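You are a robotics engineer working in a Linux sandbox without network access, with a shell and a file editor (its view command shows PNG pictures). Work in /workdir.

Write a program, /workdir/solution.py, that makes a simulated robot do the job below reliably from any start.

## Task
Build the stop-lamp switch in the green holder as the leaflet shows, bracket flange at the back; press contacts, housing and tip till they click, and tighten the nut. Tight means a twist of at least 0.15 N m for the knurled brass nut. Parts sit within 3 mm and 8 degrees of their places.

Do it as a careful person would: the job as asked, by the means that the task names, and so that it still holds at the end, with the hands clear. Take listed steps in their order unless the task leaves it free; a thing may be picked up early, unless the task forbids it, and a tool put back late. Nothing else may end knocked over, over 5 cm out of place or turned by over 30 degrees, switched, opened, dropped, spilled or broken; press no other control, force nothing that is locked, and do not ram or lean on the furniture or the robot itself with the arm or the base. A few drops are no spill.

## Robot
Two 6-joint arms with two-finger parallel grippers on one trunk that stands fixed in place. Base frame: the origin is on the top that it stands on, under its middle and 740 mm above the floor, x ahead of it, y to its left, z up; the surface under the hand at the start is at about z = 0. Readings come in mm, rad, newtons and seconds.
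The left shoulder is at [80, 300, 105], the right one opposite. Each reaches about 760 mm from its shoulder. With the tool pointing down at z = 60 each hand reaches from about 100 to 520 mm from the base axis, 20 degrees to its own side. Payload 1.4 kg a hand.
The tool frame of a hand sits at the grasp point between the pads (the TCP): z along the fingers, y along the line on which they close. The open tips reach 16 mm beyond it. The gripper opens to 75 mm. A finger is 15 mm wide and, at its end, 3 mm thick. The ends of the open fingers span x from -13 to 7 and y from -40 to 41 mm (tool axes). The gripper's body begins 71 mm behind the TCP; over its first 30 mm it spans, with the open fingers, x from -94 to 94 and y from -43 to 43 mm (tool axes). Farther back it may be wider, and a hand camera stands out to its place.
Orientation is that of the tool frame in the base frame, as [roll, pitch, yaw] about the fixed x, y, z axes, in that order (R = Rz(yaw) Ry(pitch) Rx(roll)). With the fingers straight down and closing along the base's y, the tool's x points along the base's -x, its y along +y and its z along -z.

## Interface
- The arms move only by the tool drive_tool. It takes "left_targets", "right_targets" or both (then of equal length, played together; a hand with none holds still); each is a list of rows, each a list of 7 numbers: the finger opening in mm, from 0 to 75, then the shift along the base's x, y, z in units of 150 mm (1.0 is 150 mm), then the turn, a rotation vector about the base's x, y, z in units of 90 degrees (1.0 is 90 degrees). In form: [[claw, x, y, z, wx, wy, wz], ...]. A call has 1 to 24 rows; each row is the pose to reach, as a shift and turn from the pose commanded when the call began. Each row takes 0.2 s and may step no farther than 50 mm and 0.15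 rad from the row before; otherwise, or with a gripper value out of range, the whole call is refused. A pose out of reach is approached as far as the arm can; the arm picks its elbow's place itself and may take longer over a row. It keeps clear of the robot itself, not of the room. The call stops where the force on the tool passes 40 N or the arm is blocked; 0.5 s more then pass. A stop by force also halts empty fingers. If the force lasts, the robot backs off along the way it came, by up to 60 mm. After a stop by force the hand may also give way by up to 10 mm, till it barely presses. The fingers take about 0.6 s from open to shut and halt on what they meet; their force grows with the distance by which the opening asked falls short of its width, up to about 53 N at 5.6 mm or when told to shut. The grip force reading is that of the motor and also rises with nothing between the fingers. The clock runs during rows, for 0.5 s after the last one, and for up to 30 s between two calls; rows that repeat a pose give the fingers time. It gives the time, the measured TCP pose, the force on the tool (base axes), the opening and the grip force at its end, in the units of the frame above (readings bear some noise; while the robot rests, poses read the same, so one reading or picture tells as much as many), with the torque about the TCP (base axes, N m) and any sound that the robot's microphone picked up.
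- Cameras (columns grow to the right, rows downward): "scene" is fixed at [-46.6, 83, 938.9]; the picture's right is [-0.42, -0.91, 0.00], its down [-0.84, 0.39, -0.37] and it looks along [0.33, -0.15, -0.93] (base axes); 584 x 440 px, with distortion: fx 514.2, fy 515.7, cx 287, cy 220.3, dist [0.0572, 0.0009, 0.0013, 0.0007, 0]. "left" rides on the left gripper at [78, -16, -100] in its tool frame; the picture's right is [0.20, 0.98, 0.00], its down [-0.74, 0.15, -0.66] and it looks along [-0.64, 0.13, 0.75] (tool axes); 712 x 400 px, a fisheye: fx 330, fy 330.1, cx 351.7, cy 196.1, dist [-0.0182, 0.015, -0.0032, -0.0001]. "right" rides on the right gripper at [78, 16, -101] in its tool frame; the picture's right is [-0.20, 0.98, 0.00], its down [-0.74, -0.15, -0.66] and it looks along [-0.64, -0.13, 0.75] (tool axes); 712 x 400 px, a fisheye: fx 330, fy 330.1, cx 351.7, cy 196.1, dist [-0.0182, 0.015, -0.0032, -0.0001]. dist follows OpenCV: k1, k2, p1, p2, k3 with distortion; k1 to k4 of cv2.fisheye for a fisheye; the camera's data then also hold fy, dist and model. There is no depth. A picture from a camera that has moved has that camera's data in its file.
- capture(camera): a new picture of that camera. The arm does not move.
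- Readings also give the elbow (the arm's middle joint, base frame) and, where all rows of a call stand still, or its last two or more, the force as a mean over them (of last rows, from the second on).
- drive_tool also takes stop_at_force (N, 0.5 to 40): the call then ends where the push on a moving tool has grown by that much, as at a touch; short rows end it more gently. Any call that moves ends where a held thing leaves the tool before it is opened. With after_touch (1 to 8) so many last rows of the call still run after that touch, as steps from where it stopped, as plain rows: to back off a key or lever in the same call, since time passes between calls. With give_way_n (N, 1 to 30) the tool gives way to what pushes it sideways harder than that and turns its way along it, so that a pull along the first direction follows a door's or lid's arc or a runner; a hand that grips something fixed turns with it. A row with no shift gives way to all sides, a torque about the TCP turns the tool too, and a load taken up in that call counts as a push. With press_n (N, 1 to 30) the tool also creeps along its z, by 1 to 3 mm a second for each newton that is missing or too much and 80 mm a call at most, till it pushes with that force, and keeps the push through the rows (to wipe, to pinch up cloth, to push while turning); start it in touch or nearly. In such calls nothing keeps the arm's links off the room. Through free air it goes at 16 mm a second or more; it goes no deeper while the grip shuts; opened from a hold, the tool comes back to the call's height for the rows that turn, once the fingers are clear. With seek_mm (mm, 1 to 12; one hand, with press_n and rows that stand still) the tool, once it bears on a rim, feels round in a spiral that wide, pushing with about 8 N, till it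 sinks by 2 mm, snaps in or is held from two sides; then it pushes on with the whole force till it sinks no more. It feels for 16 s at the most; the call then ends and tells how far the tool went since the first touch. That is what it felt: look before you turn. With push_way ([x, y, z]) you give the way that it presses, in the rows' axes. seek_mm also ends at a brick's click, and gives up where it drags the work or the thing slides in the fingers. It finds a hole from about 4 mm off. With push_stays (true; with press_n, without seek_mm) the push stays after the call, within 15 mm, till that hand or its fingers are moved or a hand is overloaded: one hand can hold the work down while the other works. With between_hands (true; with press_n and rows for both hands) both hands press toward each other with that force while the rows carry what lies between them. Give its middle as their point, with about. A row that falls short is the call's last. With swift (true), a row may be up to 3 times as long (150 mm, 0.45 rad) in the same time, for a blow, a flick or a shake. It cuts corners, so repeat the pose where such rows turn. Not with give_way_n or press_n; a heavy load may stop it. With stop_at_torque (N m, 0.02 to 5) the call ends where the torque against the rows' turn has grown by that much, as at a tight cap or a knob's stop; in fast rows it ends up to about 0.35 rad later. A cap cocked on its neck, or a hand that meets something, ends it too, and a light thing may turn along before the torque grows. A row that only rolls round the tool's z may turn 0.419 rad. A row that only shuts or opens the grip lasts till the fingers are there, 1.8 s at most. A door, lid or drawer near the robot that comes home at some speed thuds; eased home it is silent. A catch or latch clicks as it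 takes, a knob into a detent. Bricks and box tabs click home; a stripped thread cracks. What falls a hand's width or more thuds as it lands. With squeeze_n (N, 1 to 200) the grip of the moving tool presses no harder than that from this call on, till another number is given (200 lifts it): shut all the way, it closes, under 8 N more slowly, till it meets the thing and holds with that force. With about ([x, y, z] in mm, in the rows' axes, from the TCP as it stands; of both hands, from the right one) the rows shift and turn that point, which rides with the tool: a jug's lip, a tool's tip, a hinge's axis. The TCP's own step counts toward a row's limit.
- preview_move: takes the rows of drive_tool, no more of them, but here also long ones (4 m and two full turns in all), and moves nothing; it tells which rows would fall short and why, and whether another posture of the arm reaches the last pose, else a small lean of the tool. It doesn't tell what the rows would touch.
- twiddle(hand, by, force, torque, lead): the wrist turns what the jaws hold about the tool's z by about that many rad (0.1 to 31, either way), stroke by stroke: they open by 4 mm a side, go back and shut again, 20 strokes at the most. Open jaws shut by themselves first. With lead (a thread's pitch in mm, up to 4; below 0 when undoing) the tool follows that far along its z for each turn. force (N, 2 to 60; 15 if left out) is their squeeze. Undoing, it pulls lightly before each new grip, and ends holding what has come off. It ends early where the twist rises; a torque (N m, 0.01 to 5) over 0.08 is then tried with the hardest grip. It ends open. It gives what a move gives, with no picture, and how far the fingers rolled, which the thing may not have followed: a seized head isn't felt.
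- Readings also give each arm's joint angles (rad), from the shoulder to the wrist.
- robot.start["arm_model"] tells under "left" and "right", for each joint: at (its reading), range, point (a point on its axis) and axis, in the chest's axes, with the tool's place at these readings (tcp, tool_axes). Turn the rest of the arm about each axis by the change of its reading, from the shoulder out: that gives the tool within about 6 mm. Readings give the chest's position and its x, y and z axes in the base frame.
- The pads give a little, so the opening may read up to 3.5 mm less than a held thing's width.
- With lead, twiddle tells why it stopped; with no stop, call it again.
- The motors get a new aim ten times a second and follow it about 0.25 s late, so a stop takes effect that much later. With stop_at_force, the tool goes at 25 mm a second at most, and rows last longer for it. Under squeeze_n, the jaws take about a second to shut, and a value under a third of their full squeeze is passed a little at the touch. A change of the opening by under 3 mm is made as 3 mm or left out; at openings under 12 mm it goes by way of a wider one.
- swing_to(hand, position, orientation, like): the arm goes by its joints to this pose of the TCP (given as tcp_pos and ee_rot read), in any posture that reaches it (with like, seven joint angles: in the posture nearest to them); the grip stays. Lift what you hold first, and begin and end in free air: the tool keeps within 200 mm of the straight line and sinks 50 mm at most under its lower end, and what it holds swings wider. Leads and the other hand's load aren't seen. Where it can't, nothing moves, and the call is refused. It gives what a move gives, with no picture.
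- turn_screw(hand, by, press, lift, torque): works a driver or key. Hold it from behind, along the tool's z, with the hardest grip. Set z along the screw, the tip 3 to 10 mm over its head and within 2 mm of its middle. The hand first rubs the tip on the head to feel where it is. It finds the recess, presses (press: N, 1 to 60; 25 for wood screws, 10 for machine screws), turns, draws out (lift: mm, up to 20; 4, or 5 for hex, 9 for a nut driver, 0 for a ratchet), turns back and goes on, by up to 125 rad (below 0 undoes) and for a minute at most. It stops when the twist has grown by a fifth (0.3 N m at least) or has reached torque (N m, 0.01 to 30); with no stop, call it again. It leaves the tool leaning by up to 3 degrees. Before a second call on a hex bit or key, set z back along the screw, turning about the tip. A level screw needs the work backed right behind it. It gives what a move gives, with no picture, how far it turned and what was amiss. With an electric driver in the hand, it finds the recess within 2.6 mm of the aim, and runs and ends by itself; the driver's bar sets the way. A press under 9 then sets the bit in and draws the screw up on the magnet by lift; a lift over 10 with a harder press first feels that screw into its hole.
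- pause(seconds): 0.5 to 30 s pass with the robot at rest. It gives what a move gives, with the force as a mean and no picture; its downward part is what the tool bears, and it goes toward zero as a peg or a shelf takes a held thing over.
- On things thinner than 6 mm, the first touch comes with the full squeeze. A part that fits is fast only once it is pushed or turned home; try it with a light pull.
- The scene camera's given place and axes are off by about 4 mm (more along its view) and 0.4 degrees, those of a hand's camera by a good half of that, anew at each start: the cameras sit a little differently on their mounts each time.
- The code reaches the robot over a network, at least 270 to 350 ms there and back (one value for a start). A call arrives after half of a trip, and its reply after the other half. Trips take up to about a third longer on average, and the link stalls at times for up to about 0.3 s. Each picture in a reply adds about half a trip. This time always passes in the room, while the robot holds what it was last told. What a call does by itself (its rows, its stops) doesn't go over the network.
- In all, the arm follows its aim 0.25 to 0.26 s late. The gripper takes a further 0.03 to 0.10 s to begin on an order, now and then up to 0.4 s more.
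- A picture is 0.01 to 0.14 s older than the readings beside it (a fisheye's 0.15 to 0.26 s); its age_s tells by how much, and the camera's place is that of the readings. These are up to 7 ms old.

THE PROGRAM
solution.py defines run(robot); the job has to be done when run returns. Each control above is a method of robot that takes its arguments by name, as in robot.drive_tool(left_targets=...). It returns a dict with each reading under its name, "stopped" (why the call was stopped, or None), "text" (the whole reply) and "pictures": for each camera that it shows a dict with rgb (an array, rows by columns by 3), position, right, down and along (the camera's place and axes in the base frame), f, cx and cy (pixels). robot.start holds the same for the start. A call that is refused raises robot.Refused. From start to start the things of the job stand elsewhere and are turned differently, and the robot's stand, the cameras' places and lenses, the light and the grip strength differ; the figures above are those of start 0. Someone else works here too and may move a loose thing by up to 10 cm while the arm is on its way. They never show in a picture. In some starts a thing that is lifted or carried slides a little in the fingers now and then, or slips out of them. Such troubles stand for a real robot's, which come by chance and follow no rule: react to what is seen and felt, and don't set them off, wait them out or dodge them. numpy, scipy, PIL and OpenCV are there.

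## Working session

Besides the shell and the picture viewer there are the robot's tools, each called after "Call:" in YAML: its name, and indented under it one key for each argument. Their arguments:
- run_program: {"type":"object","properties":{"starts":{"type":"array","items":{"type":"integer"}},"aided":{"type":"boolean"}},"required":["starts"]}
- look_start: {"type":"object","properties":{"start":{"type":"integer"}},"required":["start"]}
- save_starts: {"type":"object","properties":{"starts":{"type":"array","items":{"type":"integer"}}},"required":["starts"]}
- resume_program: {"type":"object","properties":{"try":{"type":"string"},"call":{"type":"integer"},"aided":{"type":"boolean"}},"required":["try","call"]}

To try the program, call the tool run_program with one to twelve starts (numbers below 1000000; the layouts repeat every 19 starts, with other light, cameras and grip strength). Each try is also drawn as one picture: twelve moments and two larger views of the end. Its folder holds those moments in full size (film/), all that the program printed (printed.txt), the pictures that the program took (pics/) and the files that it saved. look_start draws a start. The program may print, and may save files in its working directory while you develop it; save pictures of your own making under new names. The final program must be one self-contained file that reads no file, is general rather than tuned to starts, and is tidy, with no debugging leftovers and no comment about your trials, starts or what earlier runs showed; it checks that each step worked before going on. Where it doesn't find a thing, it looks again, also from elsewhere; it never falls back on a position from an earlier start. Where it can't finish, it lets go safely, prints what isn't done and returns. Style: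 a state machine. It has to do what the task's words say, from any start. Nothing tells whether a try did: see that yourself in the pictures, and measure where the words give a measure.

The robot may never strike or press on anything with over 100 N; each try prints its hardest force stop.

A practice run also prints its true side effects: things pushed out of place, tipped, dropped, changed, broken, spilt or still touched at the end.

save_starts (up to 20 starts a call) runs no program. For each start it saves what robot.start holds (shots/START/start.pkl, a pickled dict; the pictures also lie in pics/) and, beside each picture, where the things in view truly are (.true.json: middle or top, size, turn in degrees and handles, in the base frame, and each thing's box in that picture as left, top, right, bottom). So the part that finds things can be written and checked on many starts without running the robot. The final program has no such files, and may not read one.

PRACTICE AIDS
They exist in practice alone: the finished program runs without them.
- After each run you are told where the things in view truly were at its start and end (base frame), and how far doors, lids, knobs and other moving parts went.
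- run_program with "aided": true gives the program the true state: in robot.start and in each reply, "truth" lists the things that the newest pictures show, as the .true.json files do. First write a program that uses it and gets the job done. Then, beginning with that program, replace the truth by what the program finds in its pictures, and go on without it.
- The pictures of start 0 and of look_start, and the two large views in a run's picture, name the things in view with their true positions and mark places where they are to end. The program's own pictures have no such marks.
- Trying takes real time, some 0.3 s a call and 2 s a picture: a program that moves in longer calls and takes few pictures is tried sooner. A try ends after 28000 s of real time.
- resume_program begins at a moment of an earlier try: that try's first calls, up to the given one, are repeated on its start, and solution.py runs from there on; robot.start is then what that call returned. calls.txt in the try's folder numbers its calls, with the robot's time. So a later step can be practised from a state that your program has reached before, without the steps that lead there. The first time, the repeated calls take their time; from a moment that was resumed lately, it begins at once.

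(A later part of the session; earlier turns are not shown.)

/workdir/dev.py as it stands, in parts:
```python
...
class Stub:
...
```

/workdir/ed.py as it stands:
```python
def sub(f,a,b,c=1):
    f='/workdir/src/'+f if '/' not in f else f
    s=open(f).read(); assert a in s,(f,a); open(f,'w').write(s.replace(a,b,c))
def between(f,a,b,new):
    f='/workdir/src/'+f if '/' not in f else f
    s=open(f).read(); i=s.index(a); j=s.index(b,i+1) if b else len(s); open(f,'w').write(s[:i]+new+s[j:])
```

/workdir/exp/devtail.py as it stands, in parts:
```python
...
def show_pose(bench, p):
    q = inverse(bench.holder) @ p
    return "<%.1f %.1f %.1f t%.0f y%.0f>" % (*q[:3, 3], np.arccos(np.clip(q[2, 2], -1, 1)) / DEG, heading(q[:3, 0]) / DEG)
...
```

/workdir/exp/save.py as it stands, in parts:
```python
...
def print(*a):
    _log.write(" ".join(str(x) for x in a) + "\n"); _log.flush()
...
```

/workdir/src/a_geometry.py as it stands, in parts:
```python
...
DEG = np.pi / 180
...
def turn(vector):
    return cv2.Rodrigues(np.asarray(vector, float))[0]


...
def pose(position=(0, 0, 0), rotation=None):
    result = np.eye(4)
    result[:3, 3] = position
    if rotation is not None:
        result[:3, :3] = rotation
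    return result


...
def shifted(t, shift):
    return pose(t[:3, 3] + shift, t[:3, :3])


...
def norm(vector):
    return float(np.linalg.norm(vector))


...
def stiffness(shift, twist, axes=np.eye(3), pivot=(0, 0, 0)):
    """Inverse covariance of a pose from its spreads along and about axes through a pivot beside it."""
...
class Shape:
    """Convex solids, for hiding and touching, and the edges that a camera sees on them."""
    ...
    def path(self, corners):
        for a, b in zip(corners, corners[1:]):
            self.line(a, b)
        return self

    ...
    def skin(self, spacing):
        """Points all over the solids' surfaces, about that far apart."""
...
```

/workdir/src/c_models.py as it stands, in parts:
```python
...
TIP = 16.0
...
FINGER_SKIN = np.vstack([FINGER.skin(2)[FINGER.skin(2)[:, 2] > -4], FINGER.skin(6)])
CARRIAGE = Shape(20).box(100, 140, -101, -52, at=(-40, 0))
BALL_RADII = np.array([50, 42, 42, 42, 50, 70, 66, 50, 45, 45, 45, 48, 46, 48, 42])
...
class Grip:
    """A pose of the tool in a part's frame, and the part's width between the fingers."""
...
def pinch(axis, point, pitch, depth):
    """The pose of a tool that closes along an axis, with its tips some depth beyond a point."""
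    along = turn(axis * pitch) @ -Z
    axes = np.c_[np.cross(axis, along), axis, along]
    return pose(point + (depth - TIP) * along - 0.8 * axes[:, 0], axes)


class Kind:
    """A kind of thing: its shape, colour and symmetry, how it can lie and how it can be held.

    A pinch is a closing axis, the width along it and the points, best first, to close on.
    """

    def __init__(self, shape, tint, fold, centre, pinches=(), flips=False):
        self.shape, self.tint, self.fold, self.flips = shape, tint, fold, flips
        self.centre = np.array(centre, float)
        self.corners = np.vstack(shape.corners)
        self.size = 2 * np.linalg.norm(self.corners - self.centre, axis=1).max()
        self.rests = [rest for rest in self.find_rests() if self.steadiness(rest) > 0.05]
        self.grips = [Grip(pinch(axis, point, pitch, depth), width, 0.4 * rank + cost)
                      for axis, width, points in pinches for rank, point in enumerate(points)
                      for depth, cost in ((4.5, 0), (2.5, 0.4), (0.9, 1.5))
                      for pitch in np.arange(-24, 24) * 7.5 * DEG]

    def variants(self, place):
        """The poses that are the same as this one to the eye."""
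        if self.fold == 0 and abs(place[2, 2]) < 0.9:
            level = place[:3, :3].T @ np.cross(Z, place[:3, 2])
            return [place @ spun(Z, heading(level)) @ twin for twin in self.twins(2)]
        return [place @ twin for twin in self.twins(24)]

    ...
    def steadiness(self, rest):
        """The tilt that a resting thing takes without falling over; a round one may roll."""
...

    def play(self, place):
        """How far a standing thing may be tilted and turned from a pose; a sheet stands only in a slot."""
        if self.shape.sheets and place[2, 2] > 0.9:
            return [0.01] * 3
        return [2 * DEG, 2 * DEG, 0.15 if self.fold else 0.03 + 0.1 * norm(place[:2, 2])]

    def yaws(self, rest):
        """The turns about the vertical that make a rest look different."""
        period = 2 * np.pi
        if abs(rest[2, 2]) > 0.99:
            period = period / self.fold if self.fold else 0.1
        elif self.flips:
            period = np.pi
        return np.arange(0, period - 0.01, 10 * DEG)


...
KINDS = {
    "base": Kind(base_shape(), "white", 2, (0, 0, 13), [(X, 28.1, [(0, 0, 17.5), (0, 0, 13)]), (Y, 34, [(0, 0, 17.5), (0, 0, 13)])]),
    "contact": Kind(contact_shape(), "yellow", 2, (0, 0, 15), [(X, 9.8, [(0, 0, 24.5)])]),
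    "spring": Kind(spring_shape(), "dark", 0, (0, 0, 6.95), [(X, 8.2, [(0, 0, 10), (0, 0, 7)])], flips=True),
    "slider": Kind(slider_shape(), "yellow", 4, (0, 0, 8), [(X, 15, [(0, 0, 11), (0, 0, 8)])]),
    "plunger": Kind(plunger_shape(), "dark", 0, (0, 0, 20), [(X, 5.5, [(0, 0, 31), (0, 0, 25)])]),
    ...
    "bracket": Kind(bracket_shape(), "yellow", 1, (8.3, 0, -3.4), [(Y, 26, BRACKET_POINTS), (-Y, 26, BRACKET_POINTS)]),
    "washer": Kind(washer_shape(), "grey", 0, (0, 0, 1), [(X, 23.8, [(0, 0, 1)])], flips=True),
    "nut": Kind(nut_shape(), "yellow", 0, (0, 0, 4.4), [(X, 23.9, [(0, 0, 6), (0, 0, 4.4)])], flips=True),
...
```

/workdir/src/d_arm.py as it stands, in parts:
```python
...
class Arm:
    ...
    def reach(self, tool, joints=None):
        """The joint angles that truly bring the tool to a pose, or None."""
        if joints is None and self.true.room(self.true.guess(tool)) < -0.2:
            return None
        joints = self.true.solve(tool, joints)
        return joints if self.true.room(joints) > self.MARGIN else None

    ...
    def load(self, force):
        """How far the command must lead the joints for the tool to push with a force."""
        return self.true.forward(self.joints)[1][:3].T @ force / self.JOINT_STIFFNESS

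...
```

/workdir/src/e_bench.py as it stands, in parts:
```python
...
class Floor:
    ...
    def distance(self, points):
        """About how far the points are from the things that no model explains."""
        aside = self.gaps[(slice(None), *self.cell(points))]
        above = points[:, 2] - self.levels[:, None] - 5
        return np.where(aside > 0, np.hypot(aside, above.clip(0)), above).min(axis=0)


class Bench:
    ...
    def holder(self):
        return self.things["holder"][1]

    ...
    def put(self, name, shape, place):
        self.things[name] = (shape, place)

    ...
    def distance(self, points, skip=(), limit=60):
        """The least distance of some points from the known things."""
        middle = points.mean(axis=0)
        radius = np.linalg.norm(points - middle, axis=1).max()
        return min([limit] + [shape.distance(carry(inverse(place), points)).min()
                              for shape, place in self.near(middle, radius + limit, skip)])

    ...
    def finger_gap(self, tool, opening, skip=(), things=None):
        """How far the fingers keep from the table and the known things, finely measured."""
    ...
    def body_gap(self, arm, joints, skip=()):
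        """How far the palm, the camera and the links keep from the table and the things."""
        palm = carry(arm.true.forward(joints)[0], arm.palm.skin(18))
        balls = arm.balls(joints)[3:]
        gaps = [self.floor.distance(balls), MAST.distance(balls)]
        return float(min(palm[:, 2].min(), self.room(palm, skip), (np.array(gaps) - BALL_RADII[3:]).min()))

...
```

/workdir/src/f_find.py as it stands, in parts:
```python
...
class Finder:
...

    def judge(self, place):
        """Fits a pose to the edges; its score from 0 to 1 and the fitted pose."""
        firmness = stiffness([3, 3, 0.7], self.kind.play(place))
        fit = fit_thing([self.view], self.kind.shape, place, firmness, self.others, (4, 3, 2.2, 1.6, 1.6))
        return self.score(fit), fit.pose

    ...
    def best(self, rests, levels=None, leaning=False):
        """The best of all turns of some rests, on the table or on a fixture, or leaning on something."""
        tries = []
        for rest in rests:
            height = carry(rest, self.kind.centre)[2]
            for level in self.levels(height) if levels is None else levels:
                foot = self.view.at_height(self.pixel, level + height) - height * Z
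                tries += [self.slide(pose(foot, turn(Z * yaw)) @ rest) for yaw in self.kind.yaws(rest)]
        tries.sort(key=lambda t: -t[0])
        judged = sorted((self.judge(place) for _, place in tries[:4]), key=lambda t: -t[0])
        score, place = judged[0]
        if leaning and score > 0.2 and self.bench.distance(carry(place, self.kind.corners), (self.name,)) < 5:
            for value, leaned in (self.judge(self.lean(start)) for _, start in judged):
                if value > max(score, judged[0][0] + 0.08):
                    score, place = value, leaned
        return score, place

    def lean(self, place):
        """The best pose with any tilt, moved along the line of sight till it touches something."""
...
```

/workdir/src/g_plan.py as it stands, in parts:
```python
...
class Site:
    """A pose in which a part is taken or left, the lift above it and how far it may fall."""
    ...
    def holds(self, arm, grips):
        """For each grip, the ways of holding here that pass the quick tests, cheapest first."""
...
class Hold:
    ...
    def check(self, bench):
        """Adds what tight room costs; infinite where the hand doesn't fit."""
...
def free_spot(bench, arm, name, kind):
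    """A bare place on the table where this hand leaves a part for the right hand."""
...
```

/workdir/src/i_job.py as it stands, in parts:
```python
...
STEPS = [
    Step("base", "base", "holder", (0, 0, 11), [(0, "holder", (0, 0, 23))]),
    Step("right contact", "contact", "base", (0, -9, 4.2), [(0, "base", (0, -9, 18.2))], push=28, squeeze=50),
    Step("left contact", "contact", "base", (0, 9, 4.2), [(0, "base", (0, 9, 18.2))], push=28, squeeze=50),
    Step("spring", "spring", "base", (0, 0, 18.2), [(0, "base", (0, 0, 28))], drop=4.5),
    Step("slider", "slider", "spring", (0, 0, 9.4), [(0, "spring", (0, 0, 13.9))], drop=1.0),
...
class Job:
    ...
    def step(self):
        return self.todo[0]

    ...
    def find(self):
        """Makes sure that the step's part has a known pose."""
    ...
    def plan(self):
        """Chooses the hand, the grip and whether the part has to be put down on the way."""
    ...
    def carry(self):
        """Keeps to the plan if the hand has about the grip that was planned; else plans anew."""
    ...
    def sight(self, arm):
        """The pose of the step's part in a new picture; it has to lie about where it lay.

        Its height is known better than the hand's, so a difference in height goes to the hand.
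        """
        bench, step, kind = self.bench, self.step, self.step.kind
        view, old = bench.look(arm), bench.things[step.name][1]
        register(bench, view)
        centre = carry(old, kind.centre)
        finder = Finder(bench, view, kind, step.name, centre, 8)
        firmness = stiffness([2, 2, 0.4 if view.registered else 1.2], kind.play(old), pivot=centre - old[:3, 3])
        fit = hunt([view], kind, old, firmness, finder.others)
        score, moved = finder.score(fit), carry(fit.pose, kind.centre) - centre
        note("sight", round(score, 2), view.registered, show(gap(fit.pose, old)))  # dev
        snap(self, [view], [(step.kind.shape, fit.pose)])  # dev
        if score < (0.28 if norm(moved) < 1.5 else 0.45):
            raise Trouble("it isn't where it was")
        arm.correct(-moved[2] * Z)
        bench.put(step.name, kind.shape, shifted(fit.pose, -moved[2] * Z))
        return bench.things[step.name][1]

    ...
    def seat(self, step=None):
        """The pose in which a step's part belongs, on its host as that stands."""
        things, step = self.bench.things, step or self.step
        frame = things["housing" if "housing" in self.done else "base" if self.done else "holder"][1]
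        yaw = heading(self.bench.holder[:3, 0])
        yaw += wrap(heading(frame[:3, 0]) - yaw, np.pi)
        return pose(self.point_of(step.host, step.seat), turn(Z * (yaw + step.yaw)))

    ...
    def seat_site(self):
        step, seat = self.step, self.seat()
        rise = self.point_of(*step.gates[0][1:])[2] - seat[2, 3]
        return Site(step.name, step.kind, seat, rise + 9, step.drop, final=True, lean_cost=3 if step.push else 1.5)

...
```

View /workdir/v/a.png

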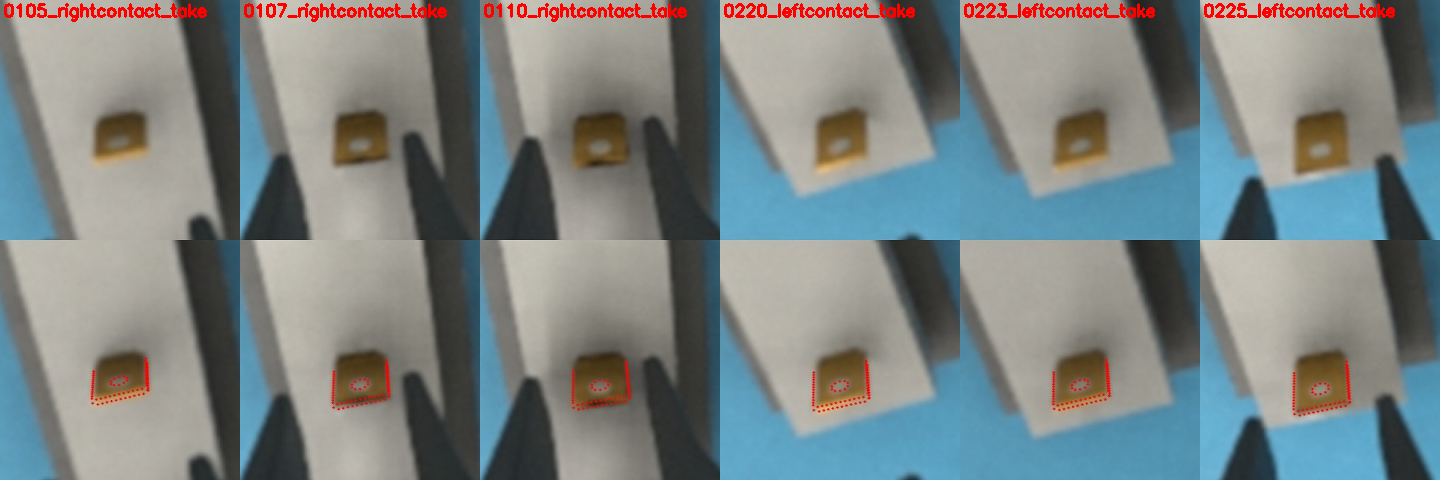

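```bash
cd /workdir && cat > t4.py <<'E'
from dev import *
job=load(glob.glob('runs/021_start20/ck/0108_*find.pkl')[0],Stub())['job'];b=job.bench
kind=KINDS['contact']
for k in ('right contact','left contact'): b.things.pop(k,None)
def table(step,label):
    job.todo=[step]; seat=job.seat_site(); print(label)
    for z,depth in ((24.5,2.5),(25.5,0.9),(22,0)):
        out=[]
        for p in np.arange(-60,61,7.5):
            g=Grip(pinch(X,np.array([0,0,z]),p*DEG,depth),9.8)
            for h in seat.holds(b.right,[g]).get(g,[]):
                h.check(b)
                if np.isfinite(h.cost) and abs(p)>=30:
                    t=h.tool; out.append('%s%d%s:%.0f'%('+y' if t[1,2]<0 else '-y',abs(p),'cam_low' if t[2,0]<0 else 'cam_hi',h.cost))
        print('  ',z,depth,' '.join(sorted(out)))
R,L=STEPS[1],STEPS[2]
table(R,'right alone');table(L,'left alone')
job.todo=[R]; b.put('right contact',kind.shape,job.seat()); table(L,'left with right in'); b.things.pop('right contact')
job.todo=[L]; b.put('left contact',kind.shape,job.seat()); table(R,'right with left in')
print({k:show_pose(b,v[1]) for k,v in b.things.items()})
E
python3 t4.py
```

```text
right alone
   24.5 2.5 -y30cam_hi:4 -y30cam_low:4 -y37cam_hi:7 -y37cam_low:7 -y45cam_hi:11 -y45cam_low:10 -y52cam_low:13
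   25.5 0.9 -y30cam_hi:4 -y30cam_low:4 -y37cam_hi:7 -y37cam_low:7 -y45cam_hi:11 -y45cam_low:10 -y52cam_hi:15 -y52cam_low:13 -y60cam_low:19
   22 0 -y30cam_hi:4 -y30cam_low:4 -y37cam_hi:7 -y37cam_low:7 -y45cam_hi:11 -y45cam_low:10 -y52cam_hi:15 -y52cam_low:13
left alone
   24.5 2.5 -y30cam_hi:5 -y30cam_low:4 -y37cam_hi:7 -y37cam_low:7 -y45cam_low:10 -y52cam_low:13
   25.5 0.9 -y30cam_hi:5 -y30cam_low:4 -y37cam_hi:7 -y37cam_low:7 -y45cam_low:10 -y52cam_low:13
   22 0 -y30cam_hi:5 -y30cam_low:4 -y37cam_hi:7 -y37cam_low:7 -y45cam_low:10 -y52cam_low:14
left with right in
   24.5 2.5 -y30cam_low:4 -y37cam_low:7 -y45cam_low:10 -y52cam_low:13
   25.5 0.9 -y30cam_low:4 -y37cam_low:7 -y45cam_low:10 -y52cam_low:13
   22 0 -y30cam_low:4 -y37cam_low:7 -y45cam_low:10 -y52cam_low:14
right with left in
   24.5 2.5 -y30cam_hi:4 -y30cam_low:4 -y37cam_hi:7 -y37cam_low:7 -y45cam_hi:11 -y45cam_low:10 -y52cam_low:13
   25.5 0.9 -y30cam_hi:4 -y30cam_low:4 -y37cam_hi:7 -y37cam_low:7 -y45cam_hi:11 -y45cam_low:10 -y52cam_hi:15 -y52cam_low:13 -y60cam_low:19
   22 0 -y30cam_hi:4 -y30cam_low:4 -y37cam_hi:7 -y37cam_low:7 -y45cam_hi:11 -y45cam_low:10 -y52cam_hi:15 -y52cam_low:13
{'mast': '<-321.8 78.1 -0.0 t0 y-0>', 'right foot': '<-262.3 -221.9 -0.0 t0 y-0>', 'left foot': '<-261.3 378.1 -0.0 t0 y-0>', 'holder': '<0.0 0.0 0.0 t0 y-0>', 'rack': '<-55.0 133.7 -0.1 t0 y-0>', 'stand': '<-54.7 -134.6 -0.0 t0 y0>', 'housing': '<-70.7 -8.4 0.3 t0 y125>', 'tip': '<-1.2 -243.9 0.0 t0 y-0>', 'slider': '<91.6 240.2 0.2 t1 y50>', 'bracket': '<-205.5 -39.7 7.7 t34 y130>', 'nut': '<8.2 -96.2 -0.1 t0 y-0>', 'plunger': '<-8.9 43.6 8.1 t0 y-0>', 'spring': '<39.5 123.5 -0.2 t1 y-0>', 'washer': '<-47.7 -147.5 4.8 t0 y-0>', 'base': '<0.2 0.1 10.9 t1 y1>', 'left contact': '<0.1 9.1 15.1 t0 y1>'}
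```

```bash
cd /workdir && cat > p.py <<'E'
from ed import *
sub('c_models.py','''class Kind:''','''def skim(axis, point, pitch, up, thickness):
    """A pinch on a flat thing, with the fingers' lowest corner down on the surface that it lies on."""
    tool = pinch(axis, point, pitch, 0)
    outline = carry(tool, FINGER_OUTLINE)
    heights = outline @ up - (outline @ up).min()
    middle = outline[heights < thickness].mean(axis=0)
    return shifted(tool, point - middle + up * (heights[heights < thickness].mean() + 0.1 - thickness / 2))


class Kind:''')
sub('c_models.py','''CARRIAGE =''','''FINGER_OUTLINE = Shape(0.3).path([(6, 0, 0), (6, 0, TIP), (-4.4, 0, TIP), (-22.9, 0, -2)]).points
CARRIAGE =''')
sub('c_models.py','''pinches=(), flips=False):''','''pinches=(), flips=False, flat=None):''')
between('c_models.py','        self.grips = [','    def variants','''        pitches = np.arange(-24, 24) * 7.5 * DEG
        self.grips = [Grip(pinch(axis, point, pitch, depth), width, 0.4 * rank + cost)
                      for axis, width, points in pinches for rank, point in enumerate(points)
                      for depth, cost in ((4.5, 0), (2.5, 0.4), (0.9, 1.5)) for pitch in pitches]
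        if flat is not None:
            axis, width, points = pinches[0]
            self.grips += [Grip(skim(axis, points[-1], pitch, up, np.ptp(self.corners @ up)), width, 1.4)
                           for up in (flat, -flat) for pitch in pitches if turn(axis * pitch)[:, 2] @ up > 0.7]

''')
sub('c_models.py','[(X, 9.8, [(0, 0, 24.5)])]),','[(X, 9.8, [(0, 0, 24.5), (0, 0, 22.5)])], flat=Y),')
sub('c_models.py','[(X, 23.8, [(0, 0, 1)])], flips=True),','[(X, 23.8, [(0, 0, 1)])], flips=True, flat=Z),')
between('c_models.py','    def play(','    def yaws(','''    def play(self, place, tilt):
        """How far a resting thing may be tilted and turned from a pose; a sheet stands only in a slot."""
        if self.shape.sheets and place[2, 2] > 0.9:
            return [min(tilt, 0.01)] * 2 + [0.01]
        return [tilt, tilt, 0.15 if self.fold else 0.002 + 0.13 * norm(place[:2, 2])]

''')
sub('f_find.py','def judge(self, place):','def judge(self, place, leaning=False):')
sub('f_find.py','stiffness([3, 3, 0.7], self.kind.play(place))','''stiffness([3, 3, 0.7 if leaning else 0.03], self.kind.play(place, 0.035 if leaning else 0.001),
                             pivot=place[:3, :3] @ self.kind.centre)''')
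sub('f_find.py','self.judge(self.lean(start))','self.judge(self.lean(start), True)')
sub('i_job.py','kind.play(old), pivot','kind.play(old, 0.012), pivot')
E
python3 p.py && ./build.sh exp/devtail.py && cat > mc.py <<'E'
"""planner Monte Carlo: mc.py part n [runs]"""
from dev import *
import dev
def note(*a): pass
part=sys.argv[1]; n=int(sys.argv[2]); rng=np.random.default_rng(int(sys.argv[3]) if len(sys.argv)>3 else 0)
cks=[sorted(glob.glob(r+'/ck/*_%s_plan.pkl'%part.replace(' ','')))[:1] for r in sorted(glob.glob('runs/02[14-9]_start*')+glob.glob('runs/0[3-9]*_start*'))]
cks=[c[0] for c in cks if c]
import collections; tally=collections.Counter()
for i in range(n):
    ck=cks[i%len(cks)]; job=load(ck,Stub())['job']; b=job.bench; step=job.step; kind=step.kind
    b.shunned=[]; b.ruled_out=[]; src=b.things.pop(step.name)[1][:3,3]
    r=rng.integers(len(kind.rests))
    while True:
        s=rng.uniform(); p=(src*s+b.holder[:3,3]*(1-s)+rng.normal(size=3)*40)*[1,1,0]
        place=pose(p,turn(Z*rng.uniform(0,7)))@kind.rests[r]; sk=carry(place,kind.shape.skin(2))
        if b.distance(sk)>0.3 and b.floor.distance(sk).min()>0: break
    start=place; b.put(step.name,kind.shape,place); gapn=b.distance(sk,(step.name,)); way=[]; t=time.time()
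    for k in range(5):
        try: job.plan()
        except Trouble as e: way.append('FAIL'); break
        way.append('%s%.0f>%.0f%s'%(job.hold.arm.side[0],np.arccos(min(1,-job.hold.tool[2,2]))/DEG,np.arccos(min(1,-job.goal.tool[2,2]))/DEG,'!' if job.goal.site.final else ''))
        if job.goal.site.final: break
        b.put(step.name,kind.shape,job.goal.site.place)
    ok=way[-1].endswith('!'); tally[(r,len(way) if ok else 'F')]+=1
    if not ok or len(way)>2 or '-v' in sys.argv: print(ck.split('/')[1],'rest',r,show_pose(b,start),'gap%.0f'%gapn,way,'%.0fs'%(time.time()-t))
print(part,[round(kind.steadiness(r),2) for r in kind.rests],sorted(tally.items(),key=str))
E
(timeout 280 python3 mc.py "left contact" 14 0 -v > v/mc1.txt 2>&1 &  timeout 280 python3 mc.py "washer" 8 0 -v > v/mc2.txt 2>&1; wait); cat v/mc1.txt v/mc2.txt
```

```text
021_start20 rest 1 <12.7 89.8 0.5 t90 y-33> gap17 ['FAIL'] 3s
021_start24 rest 1 <-107.3 -2.7 0.5 t90 y70> gap13 ['FAIL'] 3s
021_start25 rest 0 <-2.9 148.2 3.0 t83 y49> gap12 ['FAIL'] 3s
021_start20 rest 1 <-29.0 204.9 0.5 t90 y129> gap10 ['FAIL'] 3s
021_start24 rest 1 <50.4 43.4 0.5 t90 y-9> gap10 ['FAIL'] 3s
021_start25 rest 1 <-44.7 37.9 0.5 t90 y-41> gap11 ['FAIL'] 3s
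021_start20 rest 1 <-9.6 173.8 0.5 t90 y21> gap21 ['FAIL'] 3s
021_start24 rest 0 <-12.3 149.5 3.0 t83 y-45> gap1 ['FAIL'] 3s
021_start25 rest 0 <-85.3 141.2 3.0 t83 y-68> gap8 ['FAIL'] 3s
021_start20 rest 0 <29.1 157.8 3.0 t83 y33> gap30 ['FAIL'] 4s
021_start24 rest 1 <16.4 67.7 0.5 t90 y-144> gap1 ['FAIL'] 4s
021_start25 rest 1 <-61.9 43.8 0.5 t90 y-114> gap15 ['FAIL'] 4s
021_start20 rest 1 <51.3 25.6 0.5 t90 y172> gap17 ['FAIL'] 3s
021_start24 rest 0 <-4.3 169.7 3.0 t83 y-4> gap1 ['FAIL'] 3s
left contact [np.float64(0.11), np.float64(9.46)] [((np.int64(0), 'F'), 5), ((np.int64(1), 'F'), 9)]
```

```bash
cd /workdir && cat > p.py <<'E'
from ed import *
sub('c_models.py','''if self.steadiness(rest) > 0.05]''','''if self.steadiness(rest) > (0.05 if flat is None else 1)]''')
E
python3 p.py; cat > t4.py <<'E'
from dev import *
job=load(glob.glob('runs/021_start20/ck/*leftcontact_plan.pkl')[0],Stub())['job'];b=job.bench
kind=KINDS['contact']; seat=job.seat_site(); print(len(kind.rests),len(KINDS['washer'].rests))
sk=[g for g in kind.grips if g.cost==1.4]
for g in sk:
    hs=seat.holds(b.right,[g]).get(g,[])
    for h in hs: h.check(b)
    print(carry(g.pose,TIP*Z).round(1),g.pose[:3,2].round(2),[round(h.cost,1) for h in hs],end=' | ')
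    spot=free_spot(b,b.right,'left contact',kind); out=[]
    for yaw in np.arange(0,360,60):
        s=Site('left contact',kind,pose(spot,turn(Z*yaw*DEG))@kind.rests[0],26,taking=True)
        hs=s.holds(b.right,[g]).get(g,[])
        for h in hs: h.check(b)
        out+=[round(h.cost,1) for h in hs]
    print(out)
E
timeout 100 python3 t4.py
```

```text
1 1
[ 0.   3.6 26.7] [ 0.   -0.71  0.71] [] | [inf, np.float64(5.6), inf]
[ 0.   3.1 26.9] [ 0.   -0.79  0.61] [] | [inf, np.float64(3.5), np.float64(3.5), inf]
[ 0.   2.5 27.2] [ 0.   -0.87  0.5 ] [] | [np.float64(4.6), np.float64(2.7), np.float64(2.7), inf]
[ 0.   1.8 27.1] [ 0.   -0.92  0.38] [] | [np.float64(3.3), np.float64(2.0), np.float64(2.0), np.float64(3.1)]
[ 0.   1.1 26.6] [ 0.   -0.97  0.26] [] | [np.float64(2.0), np.float64(1.5), np.float64(1.5), np.float64(1.5)]
[ 0.   0.3 24.9] [ 0.   -0.99  0.13] [] | [np.float64(1.2), np.float64(1.2), np.float64(1.2), np.float64(1.8)]
[ 0.  -0.4 23.1] [ 0. -1. -0.] [] | [np.float64(1.1), np.float64(1.1), np.float64(1.1), inf]
[ 0.   0.1 21.4] [ 0.   -0.99 -0.13] [] | [np.float64(1.2), np.float64(1.2), np.float64(1.2), inf]
[ 0.   0.7 19.3] [ 0.   -0.97 -0.26] [] | [np.float64(2.3), np.float64(1.5), np.float64(1.5), inf]
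[ 0.   1.2 18.3] [ 0.   -0.92 -0.38] [] | [inf, np.float64(2.3), inf, inf]
[ 0.   1.7 17.6] [ 0.   -0.87 -0.5 ] [inf] | [inf, inf]
[ 0.   2.2 15.3] [ 0.   -0.79 -0.61] [inf] | [inf, inf, inf]
[0.  3.1 6.9] [ 0.   -0.71 -0.71] [inf] | [inf, inf]
[ 0.  -3.6 18.3] [ 0.    0.71 -0.71] [inf] | [np.float64(5.6), inf, inf]
[ 0.  -3.1 18.1] [ 0.    0.79 -0.61] [inf] | [np.float64(3.5), inf, np.float64(4.8)]
[ 0.  -2.5 17.8] [ 0.    0.87 -0.5 ] [inf] | [np.float64(2.7), np.float64(3.7), inf, np.float64(2.7)]
[ 0.  -1.8 17.9] [ 0.    0.92 -0.38] [] | [np.float64(2.0), np.float64(2.4), inf, np.float64(2.0)]
[ 0.  -1.1 18.4] [ 0.    0.97 -0.26] [] | [np.float64(1.5), np.float64(1.5), np.float64(3.0), np.float64(1.5)]
[ 0.  -0.3 20.1] [ 0.    0.99 -0.13] [] | [np.float64(1.2), np.float64(1.2), np.float64(1.8), np.float64(1.2)]
[ 0.   0.4 21.9] [ 0.  1. -0.] [] | [np.float64(1.1), np.float64(1.1), np.float64(1.1), np.float64(1.1)]
[ 0.  -0.1 23.6] [0.   0.99 0.13] [] | [np.float64(1.2), inf, np.float64(1.2), np.float64(1.2)]
[ 0.  -0.7 25.7] [0.   0.97 0.26] [] | [np.float64(1.5), inf, np.float64(2.3), np.float64(1.5)]
[ 0.  -1.2 26.7] [0.   0.92 0.38] [] | [np.float64(2.5), inf, inf, np.float64(2.2)]
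[ 0.  -1.7 27.4] [0.   0.87 0.5 ] [] | [inf, inf, inf]
[ 0.  -2.2 29.7] [0.   0.79 0.61] [] | [inf, inf]
[ 0.  -3.1 38.1] [0.   0.71 0.71] [] | [inf, inf]
```

```bash
cd /workdir && cat > t4.py <<'E'
from dev import *
job=load(glob.glob('runs/021_start20/ck/*leftcontact_plan.pkl')[0],Stub())['job'];b=job.bench
kind=KINDS['contact']; seat=job.seat_site(); spot=free_spot(b,b.right,'left contact',kind); print(spot,b.right.true.limits.round(2).tolist())
for p in (-60,-52.5,-49):
  for z in (26,27,28):
    g=Grip(skim(X,np.array([0,0,z]),p*DEG,Y,1.0),9.8)
    hs=seat.holds(b.right,[g]).get(g,[])
    for h in hs: h.check(b)
    print(p,z,carry(g.pose,[-4.4,0,16]).round(1),[round(h.cost,1) for h in hs])
  for yaw in np.arange(0,360,20):
        s=Site('left contact',kind,pose(spot,turn(Z*yaw*DEG))@kind.rests[0],26,taking=True)
        for h in s.holds(b.right,[g]).get(g,[]):
            h.check(b); q=b.right.reach(h.tool)
            print('   ',yaw,round(h.cost,1),'fg',round(b.finger_gap(h.tool,19,('left contact',)),1),'body',q is not None and (round(b.body_gap(b.right,q),1),q.round(2)))
E
timeout 100 python3 t4.py
```

```text
[156. -30.   0.] [[-2.58, 3.02], [-1.54, 2.06], [0.03, 3.05], [-1.54, 1.54], [0.03, 3.11], [-2.06, 2.06]]
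-60 26 [ 0.  -0.5 24.9] [inf]
-60 27 [ 0.  -0.5 25.9] [inf]
-60 28 [ 0.  -0.5 26.9] [inf]
    20 4.4 fg 0.0 body (8.7, array([ 0.73, -0.09,  2.59,  0.5 ,  1.08,  1.99]))
    40 inf fg -9.2 body (-1.0, array([0.69, 0.14, 2.34, 0.73, 1.04, 1.54]))
    60 inf fg -5.9 body (-0.1, array([0.72, 0.35, 2.08, 0.97, 1.07, 1.18]))
    80 inf fg -9.2 body (2.0, array([0.79, 0.52, 1.83, 1.18, 1.14, 0.87]))
    100 4.7 fg 0.0 body (3.3, array([0.88, 0.67, 1.6 , 1.36, 1.24, 0.61]))
    220 inf fg 0.0 body (-10.0, array([ 1.52,  0.64,  1.64,  1.33,  1.92, -0.69]))
    240 inf fg 0.0 body (-34.3, array([ 1.61,  0.49,  1.87,  1.14,  2.01, -0.96]))
    260 inf fg 0.0 body (-55.9, array([ 1.67,  0.31,  2.13,  0.92,  2.07, -1.28]))
    280 inf fg 0.0 body (-48.2, array([ 1.69,  0.1 ,  2.39,  0.68,  2.09, -1.65]))
-52.5 26 [ 0.  -0.4 22.3] [inf]
-52.5 27 [ 0.  -0.4 23.3] [inf]
-52.5 28 [ 0.  -0.4 24.3] [inf]
    20 5.7 fg 0.1 body (3.6, array([ 0.67, -0.05,  2.65,  0.37,  0.94,  1.94]))
    40 inf fg -13.9 body (-1.7, array([0.64, 0.2 , 2.36, 0.7 , 0.91, 1.47]))
    60 inf fg -5.9 body (-6.8, array([0.68, 0.43, 2.06, 1.  , 0.96, 1.09]))
    80 inf fg -11.3 body (-5.2, array([0.76, 0.61, 1.77, 1.26, 1.05, 0.79]))
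    220 inf fg 0.1 body (-21.0, array([ 1.55,  0.74,  1.56,  1.43,  1.98, -0.63]))
    240 inf fg 0.1 body (-42.9, array([ 1.65,  0.58,  1.82,  1.21,  2.1 , -0.88]))
    260 inf fg 0.1 body (-61.6, array([ 1.72,  0.39,  2.11,  0.95,  2.19, -1.19]))
    280 inf fg 0.1 body (-68.4, array([ 1.75,  0.16,  2.41,  0.64,  2.22, -1.59]))
    300 inf fg 0.1 body False
-49 26 [ 0.  -0.4 17.6] [inf]
-49 27 [ 0.  -0.4 18.6] [inf]
-49 28 [ 0.  -0.4 19.6] [inf]
    20 inf fg 0.1 body (3.0, array([ 0.66, -0.02,  2.67,  0.3 ,  0.89,  1.95]))
    40 inf fg -10.9 body (-5.0, array([0.63, 0.24, 2.37, 0.67, 0.85, 1.46]))
    60 inf fg -4.3 body (-9.7, array([0.67, 0.46, 2.05, 1.01, 0.91, 1.07]))
    80 inf fg -9.5 body (-7.7, array([0.75, 0.65, 1.76, 1.29, 1.01, 0.76]))
    240 inf fg 0.1 body (-44.2, array([ 1.65,  0.62,  1.81,  1.24,  2.14, -0.85]))
    260 inf fg 0.1 body (-61.7, array([ 1.73,  0.42,  2.11,  0.95,  2.24, -1.17]))
    280 inf fg 0.1 body (-75.1, array([ 1.76,  0.19,  2.42,  0.6 ,  2.29, -1.57]))
    300 inf fg 0.1 body False
```

```bash
cd /workdir && ls runs/021_start2*/ck/*_plan.pkl | sed 's/.*start//; s/.ck.[0-9]*_/ /; s/_plan.pkl//' | sort -u | awk '{a[$2]=a[$2]" "$1} END{for(k in a) print k, a[k]}'; (timeout 250 python3 -u mc.py plunger 12 0 -v > v/mc1.txt 2>&1 &  timeout 250 python3 -u mc.py "washer" 5 0 -v > v/mc2.txt 2>&1; wait); cat v/mc1.txt v/mc2.txt
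```

```text
rightcontact  20 21 22 24 25
washer  20
nut  20
base  20 21 22 23 24 25
tip  20
plunger  20 24 25
spring  20 24 25
bracket  20 24 25
slider  20 24 25
leftcontact  20 24 25
housing  20 24 25
plan 24.49 {left <-20.3 54.1 41.0 t180 y131> c4.1 lean45 cl131 w6 o14 d0.0 tip[ 0.  -0.1 26.2]} {left <-176.9 64.5 6.0 t95 y34> c3.2 lean40 cl34 w6 o10 d1.0 tip[ 0.  -0.1 26.2]}
plan 16.36 {left <-176.9 64.5 6.0 t95 y34> c0.2 lean3 cl34 w6 o14 d0.0 tip[ 0.  -2.4 26.1]} {left <-176.9 64.5 6.0 t95 y34> c0.1 lean3 cl34 w6 o10 d0.3 tip[ 0.  -2.4 26.1]}
plan 16.36 {left <-176.9 64.5 6.0 t95 y34> c0.2 lean3 cl34 w6 o14 d0.0 tip[ 0.  -2.4 26.1]} {left <-176.9 64.5 6.0 t95 y34> c0.1 lean3 cl34 w6 o10 d0.3 tip[ 0.  -2.4 26.1]}
plan 16.36 {left <-176.9 64.5 6.0 t95 y34> c0.2 lean3 cl34 w6 o14 d0.0 tip[ 0.  -2.4 26.1]} {left <-176.9 64.5 6.0 t95 y34> c0.1 lean3 cl34 w6 o10 d0.3 tip[ 0.  -2.4 26.1]}
plan 16.36 {left <-176.9 64.5 6.0 t95 y34> c0.2 lean3 cl34 w6 o14 d0.0 tip[ 0.  -2.4 26.1]} {left <-176.9 64.5 6.0 t95 y34> c0.1 lean3 cl34 w6 o10 d0.3 tip[ 0.  -2.4 26.1]}
021_start20 rest 2 <-20.3 54.1 41.0 t180 y11> gap7 ['l45>40', 'l3>3', 'l3>3', 'l3>3', 'l3>3'] 23s
plan 16.5 {right <48.1 0.3 6.0 t95 y-149> c0.6 lean3 cl-149 w6 o14 d0.0 tip[ 0.   2.6 30.5]} {right <-173.5 -5.6 6.0 t95 y93> c0.2 lean3 cl94 w6 o10 d1.0 tip[ 0.   2.6 30.5]}
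plan 16.36 {left <-173.5 -5.6 6.0 t95 y93> c0.2 lean3 cl94 w6 o14 d0.0 tip[ 0.   2.6 24.5]} {left <-173.5 -5.6 6.0 t95 y93> c0.1 lean3 cl94 w6 o10 d0.3 tip[ 0.   2.6 24.5]}
plan 16.36 {left <-173.5 -5.6 6.0 t95 y93> c0.2 lean3 cl94 w6 o14 d0.0 tip[ 0.   2.6 24.5]} {left <-173.5 -5.6 6.0 t95 y93> c0.1 lean3 cl94 w6 o10 d0.3 tip[ 0.   2.6 24.5]}
plan 16.36 {left <-173.5 -5.6 6.0 t95 y93> c0.2 lean3 cl94 w6 o14 d0.0 tip[ 0.   2.6 24.5]} {left <-173.5 -5.6 6.0 t95 y93> c0.1 lean3 cl94 w6 o10 d0.3 tip[ 0.   2.6 24.5]}
plan 16.36 {left <-173.5 -5.6 6.0 t95 y93> c0.2 lean3 cl94 w6 o14 d0.0 tip[ 0.   2.6 24.5]} {left <-173.5 -5.6 6.0 t95 y93> c0.1 lean3 cl94 w6 o10 d0.3 tip[ 0.   2.6 24.5]}
021_start24 rest 1 <48.1 0.3 6.0 t95 y34> gap14 ['r3>3', 'l3>3', 'l3>3', 'l3>3', 'l3>3'] 25s
plan 0.0 {right <-123.1 -56.5 0.0 t0 y79> c0.0 lean0 cl80 w6 o14 d0.0 tip[ 0.  -0.8 26.5]} {right <-0.8 -0.1 47.8 t0 y30> c0.0 lean0 cl31 w6 o10 d0.0 tip[ 0.  -0.8 26.5]}
021_start25 rest 0 <-123.1 -56.5 0.0 t0 y79> gap21 ['r0>0!'] 0s
plan 0.0 {right <-28.5 92.1 -0.0 t0 y36> c0.0 lean0 cl36 w6 o14 d0.0 tip[ 0.  -0.8 26.5]} {right <0.9 0.4 47.4 t0 y15> c0.0 lean0 cl15 w6 o10 d0.0 tip[ 0.  -0.8 26.5]}
021_start20 rest 0 <-28.5 92.1 -0.0 t0 y21> gap2 ['r0>0!'] 0s
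plan 0.06 {right <90.0 -105.5 0.0 t0 y166> c0.1 lean0 cl166 w6 o14 d0.0 tip[ 0.  -0.8 26.5]} {right <0.9 -0.4 47.6 t0 y14> c0.0 lean0 cl14 w6 o10 d0.0 tip[ 0.  -0.8 26.5]}
021_start24 rest 0 <90.0 -105.5 0.0 t0 y166> gap20 ['r0>0!'] 0s
plan 16.36 {left <-109.3 14.0 6.0 t95 y-34> c0.2 lean3 cl-34 w6 o14 d0.0 tip[ 0.  -2.4 26.1]} {left <-110.7 24.5 6.0 t95 y33> c0.1 lean3 cl34 w6 o10 d0.3 tip[ 0.  -2.4 26.1]}
plan 16.36 {left <-110.7 24.5 6.0 t95 y33> c0.2 lean3 cl34 w6 o14 d0.0 tip[ 0.  -2.4 26.1]} {left <-110.7 24.5 6.0 t95 y33> c0.1 lean3 cl34 w6 o10 d0.3 tip[ 0.  -2.4 26.1]}
plan 16.36 {left <-110.7 24.5 6.0 t95 y33> c0.2 lean3 cl34 w6 o14 d0.0 tip[ 0.  -2.4 26.1]} {left <-110.7 24.5 6.0 t95 y33> c0.1 lean3 cl34 w6 o10 d0.3 tip[ 0.  -2.4 26.1]}
plan 16.36 {left <-110.7 24.5 6.0 t95 y33> c0.2 lean3 cl34 w6 o14 d0.0 tip[ 0.  -2.4 26.1]} {left <-110.7 24.5 6.0 t95 y33> c0.1 lean3 cl34 w6 o10 d0.3 tip[ 0.  -2.4 26.1]}
plan 16.36 {left <-110.7 24.5 6.0 t95 y33> c0.2 lean3 cl34 w6 o14 d0.0 tip[ 0.  -2.4 26.1]} {left <-110.7 24.5 6.0 t95 y33> c0.1 lean3 cl34 w6 o10 d0.3 tip[ 0.  -2.4 26.1]}
021_start25 rest 1 <-109.3 14.0 6.0 t95 y-31> gap29 ['l3>3', 'l3>3', 'l3>3', 'l3>3', 'l3>3'] 20s
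plan 24.49 {left <-20.0 105.2 41.0 t180 y144> c4.1 lean45 cl144 w6 o14 d0.0 tip[ 0.  -0.1 26.2]} {left <-176.9 64.5 6.0 t95 y34> c3.2 lean40 cl34 w6 o10 d1.0 tip[ 0.  -0.1 26.2]}
plan 16.36 {left <-176.9 64.5 6.0 t95 y34> c0.2 lean3 cl34 w6 o14 d0.0 tip[ 0.  -2.4 26.1]} {left <-176.9 64.5 6.0 t95 y34> c0.1 lean3 cl34 w6 o10 d0.3 tip[ 0.  -2.4 26.1]}
plan 16.36 {left <-176.9 64.5 6.0 t95 y34> c0.2 lean3 cl34 w6 o14 d0.0 tip[ 0.  -2.4 26.1]} {left <-176.9 64.5 6.0 t95 y34> c0.1 lean3 cl34 w6 o10 d0.3 tip[ 0.  -2.4 26.1]}
plan 16.36 {left <-176.9 64.5 6.0 t95 y34> c0.2 lean3 cl34 w6 o14 d0.0 tip[ 0.  -2.4 26.1]} {left <-176.9 64.5 6.0 t95 y34> c0.1 lean3 cl34 w6 o10 d0.3 tip[ 0.  -2.4 26.1]}
plan 16.36 {left <-176.9 64.5 6.0 t95 y34> c0.2 lean3 cl34 w6 o14 d0.0 tip[ 0.  -2.4 26.1]} {left <-176.9 64.5 6.0 t95 y34> c0.1 lean3 cl34 w6 o10 d0.3 tip[ 0.  -2.4 26.1]}
021_start20 rest 2 <-20.0 105.2 41.0 t180 y24> gap10 ['l45>40', 'l3>3', 'l3>3', 'l3>3', 'l3>3'] 22s
plan 25.87 {left <43.2 -15.9 41.0 t180 y162> c4.6 lean45 cl163 w6 o14 d0.0 tip[ 0.  -0.1 26.2]} {left <-198.0 12.6 6.0 t95 y13> c4.1 lean40 cl14 w6 o10 d1.0 tip[ 0.  -0.1 26.2]}
plan 16.5 {left <-198.0 12.6 6.0 t95 y13> c0.6 lean3 cl14 w6 o14 d0.0 tip[ 0.  -2.4 32.1]} {left <-198.0 12.6 6.0 t95 y13> c0.2 lean3 cl14 w6 o10 d1.0 tip[ 0.  -2.4 32.1]}
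plan 16.5 {left <-198.0 12.6 6.0 t95 y13> c0.6 lean3 cl14 w6 o14 d0.0 tip[ 0.  -2.4 32.1]} {left <-198.0 12.6 6.0 t95 y13> c0.2 lean3 cl14 w6 o10 d1.0 tip[ 0.  -2.4 32.1]}
plan 16.5 {left <-198.0 12.6 6.0 t95 y13> c0.6 lean3 cl14 w6 o14 d0.0 tip[ 0.  -2.4 32.1]} {left <-198.0 12.6 6.0 t95 y13> c0.2 lean3 cl14 w6 o10 d1.0 tip[ 0.  -2.4 32.1]}
plan 16.5 {left <-198.0 12.6 6.0 t95 y13> c0.6 lean3 cl14 w6 o14 d0.0 tip[ 0.  -2.4 32.1]} {left <-198.0 12.6 6.0 t95 y13> c0.2 lean3 cl14 w6 o10 d1.0 tip[ 0.  -2.4 32.1]}
021_start24 rest 2 <43.2 -15.9 41.0 t180 y-168> gap9 ['l45>40', 'l3>3', 'l3>3', 'l3>3', 'l3>3'] 22s
plan 0.0 {right <-116.6 -10.6 0.0 t0 y41> c0.0 lean0 cl41 w6 o14 d0.0 tip[ 0.  -0.8 26.5]} {right <-0.8 -0.1 47.8 t0 y30> c0.0 lean0 cl31 w6 o10 d0.0 tip[ 0.  -0.8 26.5]}
021_start25 rest 0 <-116.6 -10.6 0.0 t0 y11> gap43 ['r0>0!'] 0s
plan 0.0 {right <56.3 31.8 0.0 t0 y-173> c0.0 lean0 cl-172 w6 o14 d0.0 tip[ 0.  -0.8 26.5]} {right <0.9 0.4 47.4 t0 y15> c0.0 lean0 cl15 w6 o10 d0.0 tip[ 0.  -0.8 26.5]}
021_start20 rest 0 <56.3 31.8 0.0 t0 y172> gap19 ['r0>0!'] 0s
plan 25.66 {right <10.0 -140.7 41.0 t180 y30> c4.1 lean45 cl31 w6 o14 d0.0 tip[ 0.  -0.1 26.2]} {right <-177.4 -18.6 6.0 t95 y-127> c3.5 lean40 cl-126 w6 o10 d1.0 tip[ 0.  -0.1 26.2]}
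plan 17.63 {left <-177.4 -18.6 6.0 t95 y53> c1.4 lean3 cl54 w6 o14 d0.0 tip[ 0.   2.6 24.5]} {left <-173.5 -5.6 6.0 t95 y93> c0.1 lean3 cl94 w6 o10 d0.3 tip[ 0.   2.6 24.5]}
plan 16.36 {left <-173.5 -5.6 6.0 t95 y93> c0.2 lean3 cl94 w6 o14 d0.0 tip[ 0.   2.6 24.5]} {left <-173.5 -5.6 6.0 t95 y93> c0.1 lean3 cl94 w6 o10 d0.3 tip[ 0.   2.6 24.5]}
plan 16.36 {left <-173.5 -5.6 6.0 t95 y93> c0.2 lean3 cl94 w6 o14 d0.0 tip[ 0.   2.6 24.5]} {left <-173.5 -5.6 6.0 t95 y93> c0.1 lean3 cl94 w6 o10 d0.3 tip[ 0.   2.6 24.5]}
plan 16.36 {left <-173.5 -5.6 6.0 t95 y93> c0.2 lean3 cl94 w6 o14 d0.0 tip[ 0.   2.6 24.5]} {left <-173.5 -5.6 6.0 t95 y93> c0.1 lean3 cl94 w6 o10 d0.3 tip[ 0.   2.6 24.5]}
021_start24 rest 2 <10.0 -140.7 41.0 t180 y90> gap34 ['r45>40', 'l3>3', 'l3>3', 'l3>3', 'l3>3'] 24s
plan 25.98 {right <-42.3 -7.3 41.0 t180 y-124> c4.1 lean45 cl-124 w6 o14 d0.0 tip[ 0.  -0.1 26.2]} {right <-83.8 -4.1 6.0 t95 y-127> c4.0 lean40 cl-126 w6 o10 d1.0 tip[ 0.  -0.1 26.2]}
plan 16.36 {left <-83.8 -4.1 6.0 t95 y53> c0.2 lean3 cl54 w6 o14 d0.0 tip[ 0.   2.6 24.5]} {left <-79.9 8.9 6.0 t95 y93> c0.1 lean3 cl94 w6 o10 d0.3 tip[ 0.   2.6 24.5]}
plan 16.36 {left <-79.9 8.9 6.0 t95 y-87> c0.2 lean3 cl-86 w6 o14 d0.0 tip[ 0.  -2.4 26.1]} {left <-110.7 24.5 6.0 t95 y33> c0.1 lean3 cl34 w6 o10 d0.3 tip[ 0.  -2.4 26.1]}
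plan 16.36 {left <-110.7 24.5 6.0 t95 y33> c0.2 lean3 cl34 w6 o14 d0.0 tip[ 0.  -2.4 26.1]} {left <-110.7 24.5 6.0 t95 y33> c0.1 lean3 cl34 w6 o10 d0.3 tip[ 0.  -2.4 26.1]}
plan 16.36 {left <-110.7 24.5 6.0 t95 y33> c0.2 lean3 cl34 w6 o14 d0.0 tip[ 0.  -2.4 26.1]} {left <-110.7 24.5 6.0 t95 y33> c0.1 lean3 cl34 w6 o10 d0.3 tip[ 0.  -2.4 26.1]}
021_start25 rest 2 <-42.3 -7.3 41.0 t180 y-109> gap8 ['r45>40', 'l3>3', 'l3>3', 'l3>3', 'l3>3'] 21s
plunger [np.float64(0.11), np.float64(0.67), np.float64(0.08)] [((np.int64(0), 1), 5), ((np.int64(1), 'F'), 2), ((np.int64(2), 'F'), 5)]
plan 2.9 {right <-37.4 -213.4 -0.0 t0 y-157> c1.1 lean0 cl-157 w24 o33 d0.0 tip[ 0.  -0.3  0.1]} {right <-0.4 0.5 62.2 t0 y16> c0.4 lean0 cl16 w24 o29 d2.0 tip[ 0.  -0.3  0.1]}
021_start20 rest 0 <-37.4 -213.4 -0.0 t0 y-67> gap7 ['r0>0!'] 1s
plan 2.95 {right <53.3 -30.9 2.0 t180 y82> c1.1 lean0 cl82 w24 o33 d0.0 tip[0.  0.3 1.9]} {right <-0.4 0.5 64.2 t180 y16> c0.4 lean0 cl16 w24 o29 d2.0 tip[0.  0.3 1.9]}
021_start20 rest 0 <53.3 -30.9 0.0 t0 y-113> gap10 ['r0>0!'] 1s
plan 2.9 {right <-66.0 10.0 -0.0 t0 y-120> c1.1 lean0 cl-120 w24 o33 d0.0 tip[ 0.  -0.3  0.1]} {right <-0.4 0.5 62.2 t0 y16> c0.4 lean0 cl16 w24 o29 d2.0 tip[ 0.  -0.3  0.1]}
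021_start20 rest 0 <-66.0 10.0 -0.0 t0 y120> gap22 ['r0>0!'] 1s
plan 2.9 {right <52.5 -115.7 0.0 t0 y19> c1.1 lean0 cl20 w24 o33 d0.0 tip[ 0.  -0.3  0.1]} {right <-0.4 0.5 62.2 t0 y16> c0.4 lean0 cl16 w24 o29 d2.0 tip[ 0.  -0.3  0.1]}
021_start20 rest 0 <52.5 -115.7 0.0 t0 y-176> gap24 ['r0>0!'] 1s
plan 2.9 {right <44.0 -104.4 0.0 t0 y1> c1.1 lean0 cl1 w24 o33 d0.0 tip[ 0.  -0.3  0.1]} {right <-0.4 0.5 62.2 t0 y16> c0.4 lean0 cl16 w24 o29 d2.0 tip[ 0.  -0.3  0.1]}
021_start20 rest 0 <44.0 -104.4 0.0 t0 y166> gap13 ['r0>0!'] 1s
washer [np.float64(11.67)] [((np.int64(0), 1), 5)]
```

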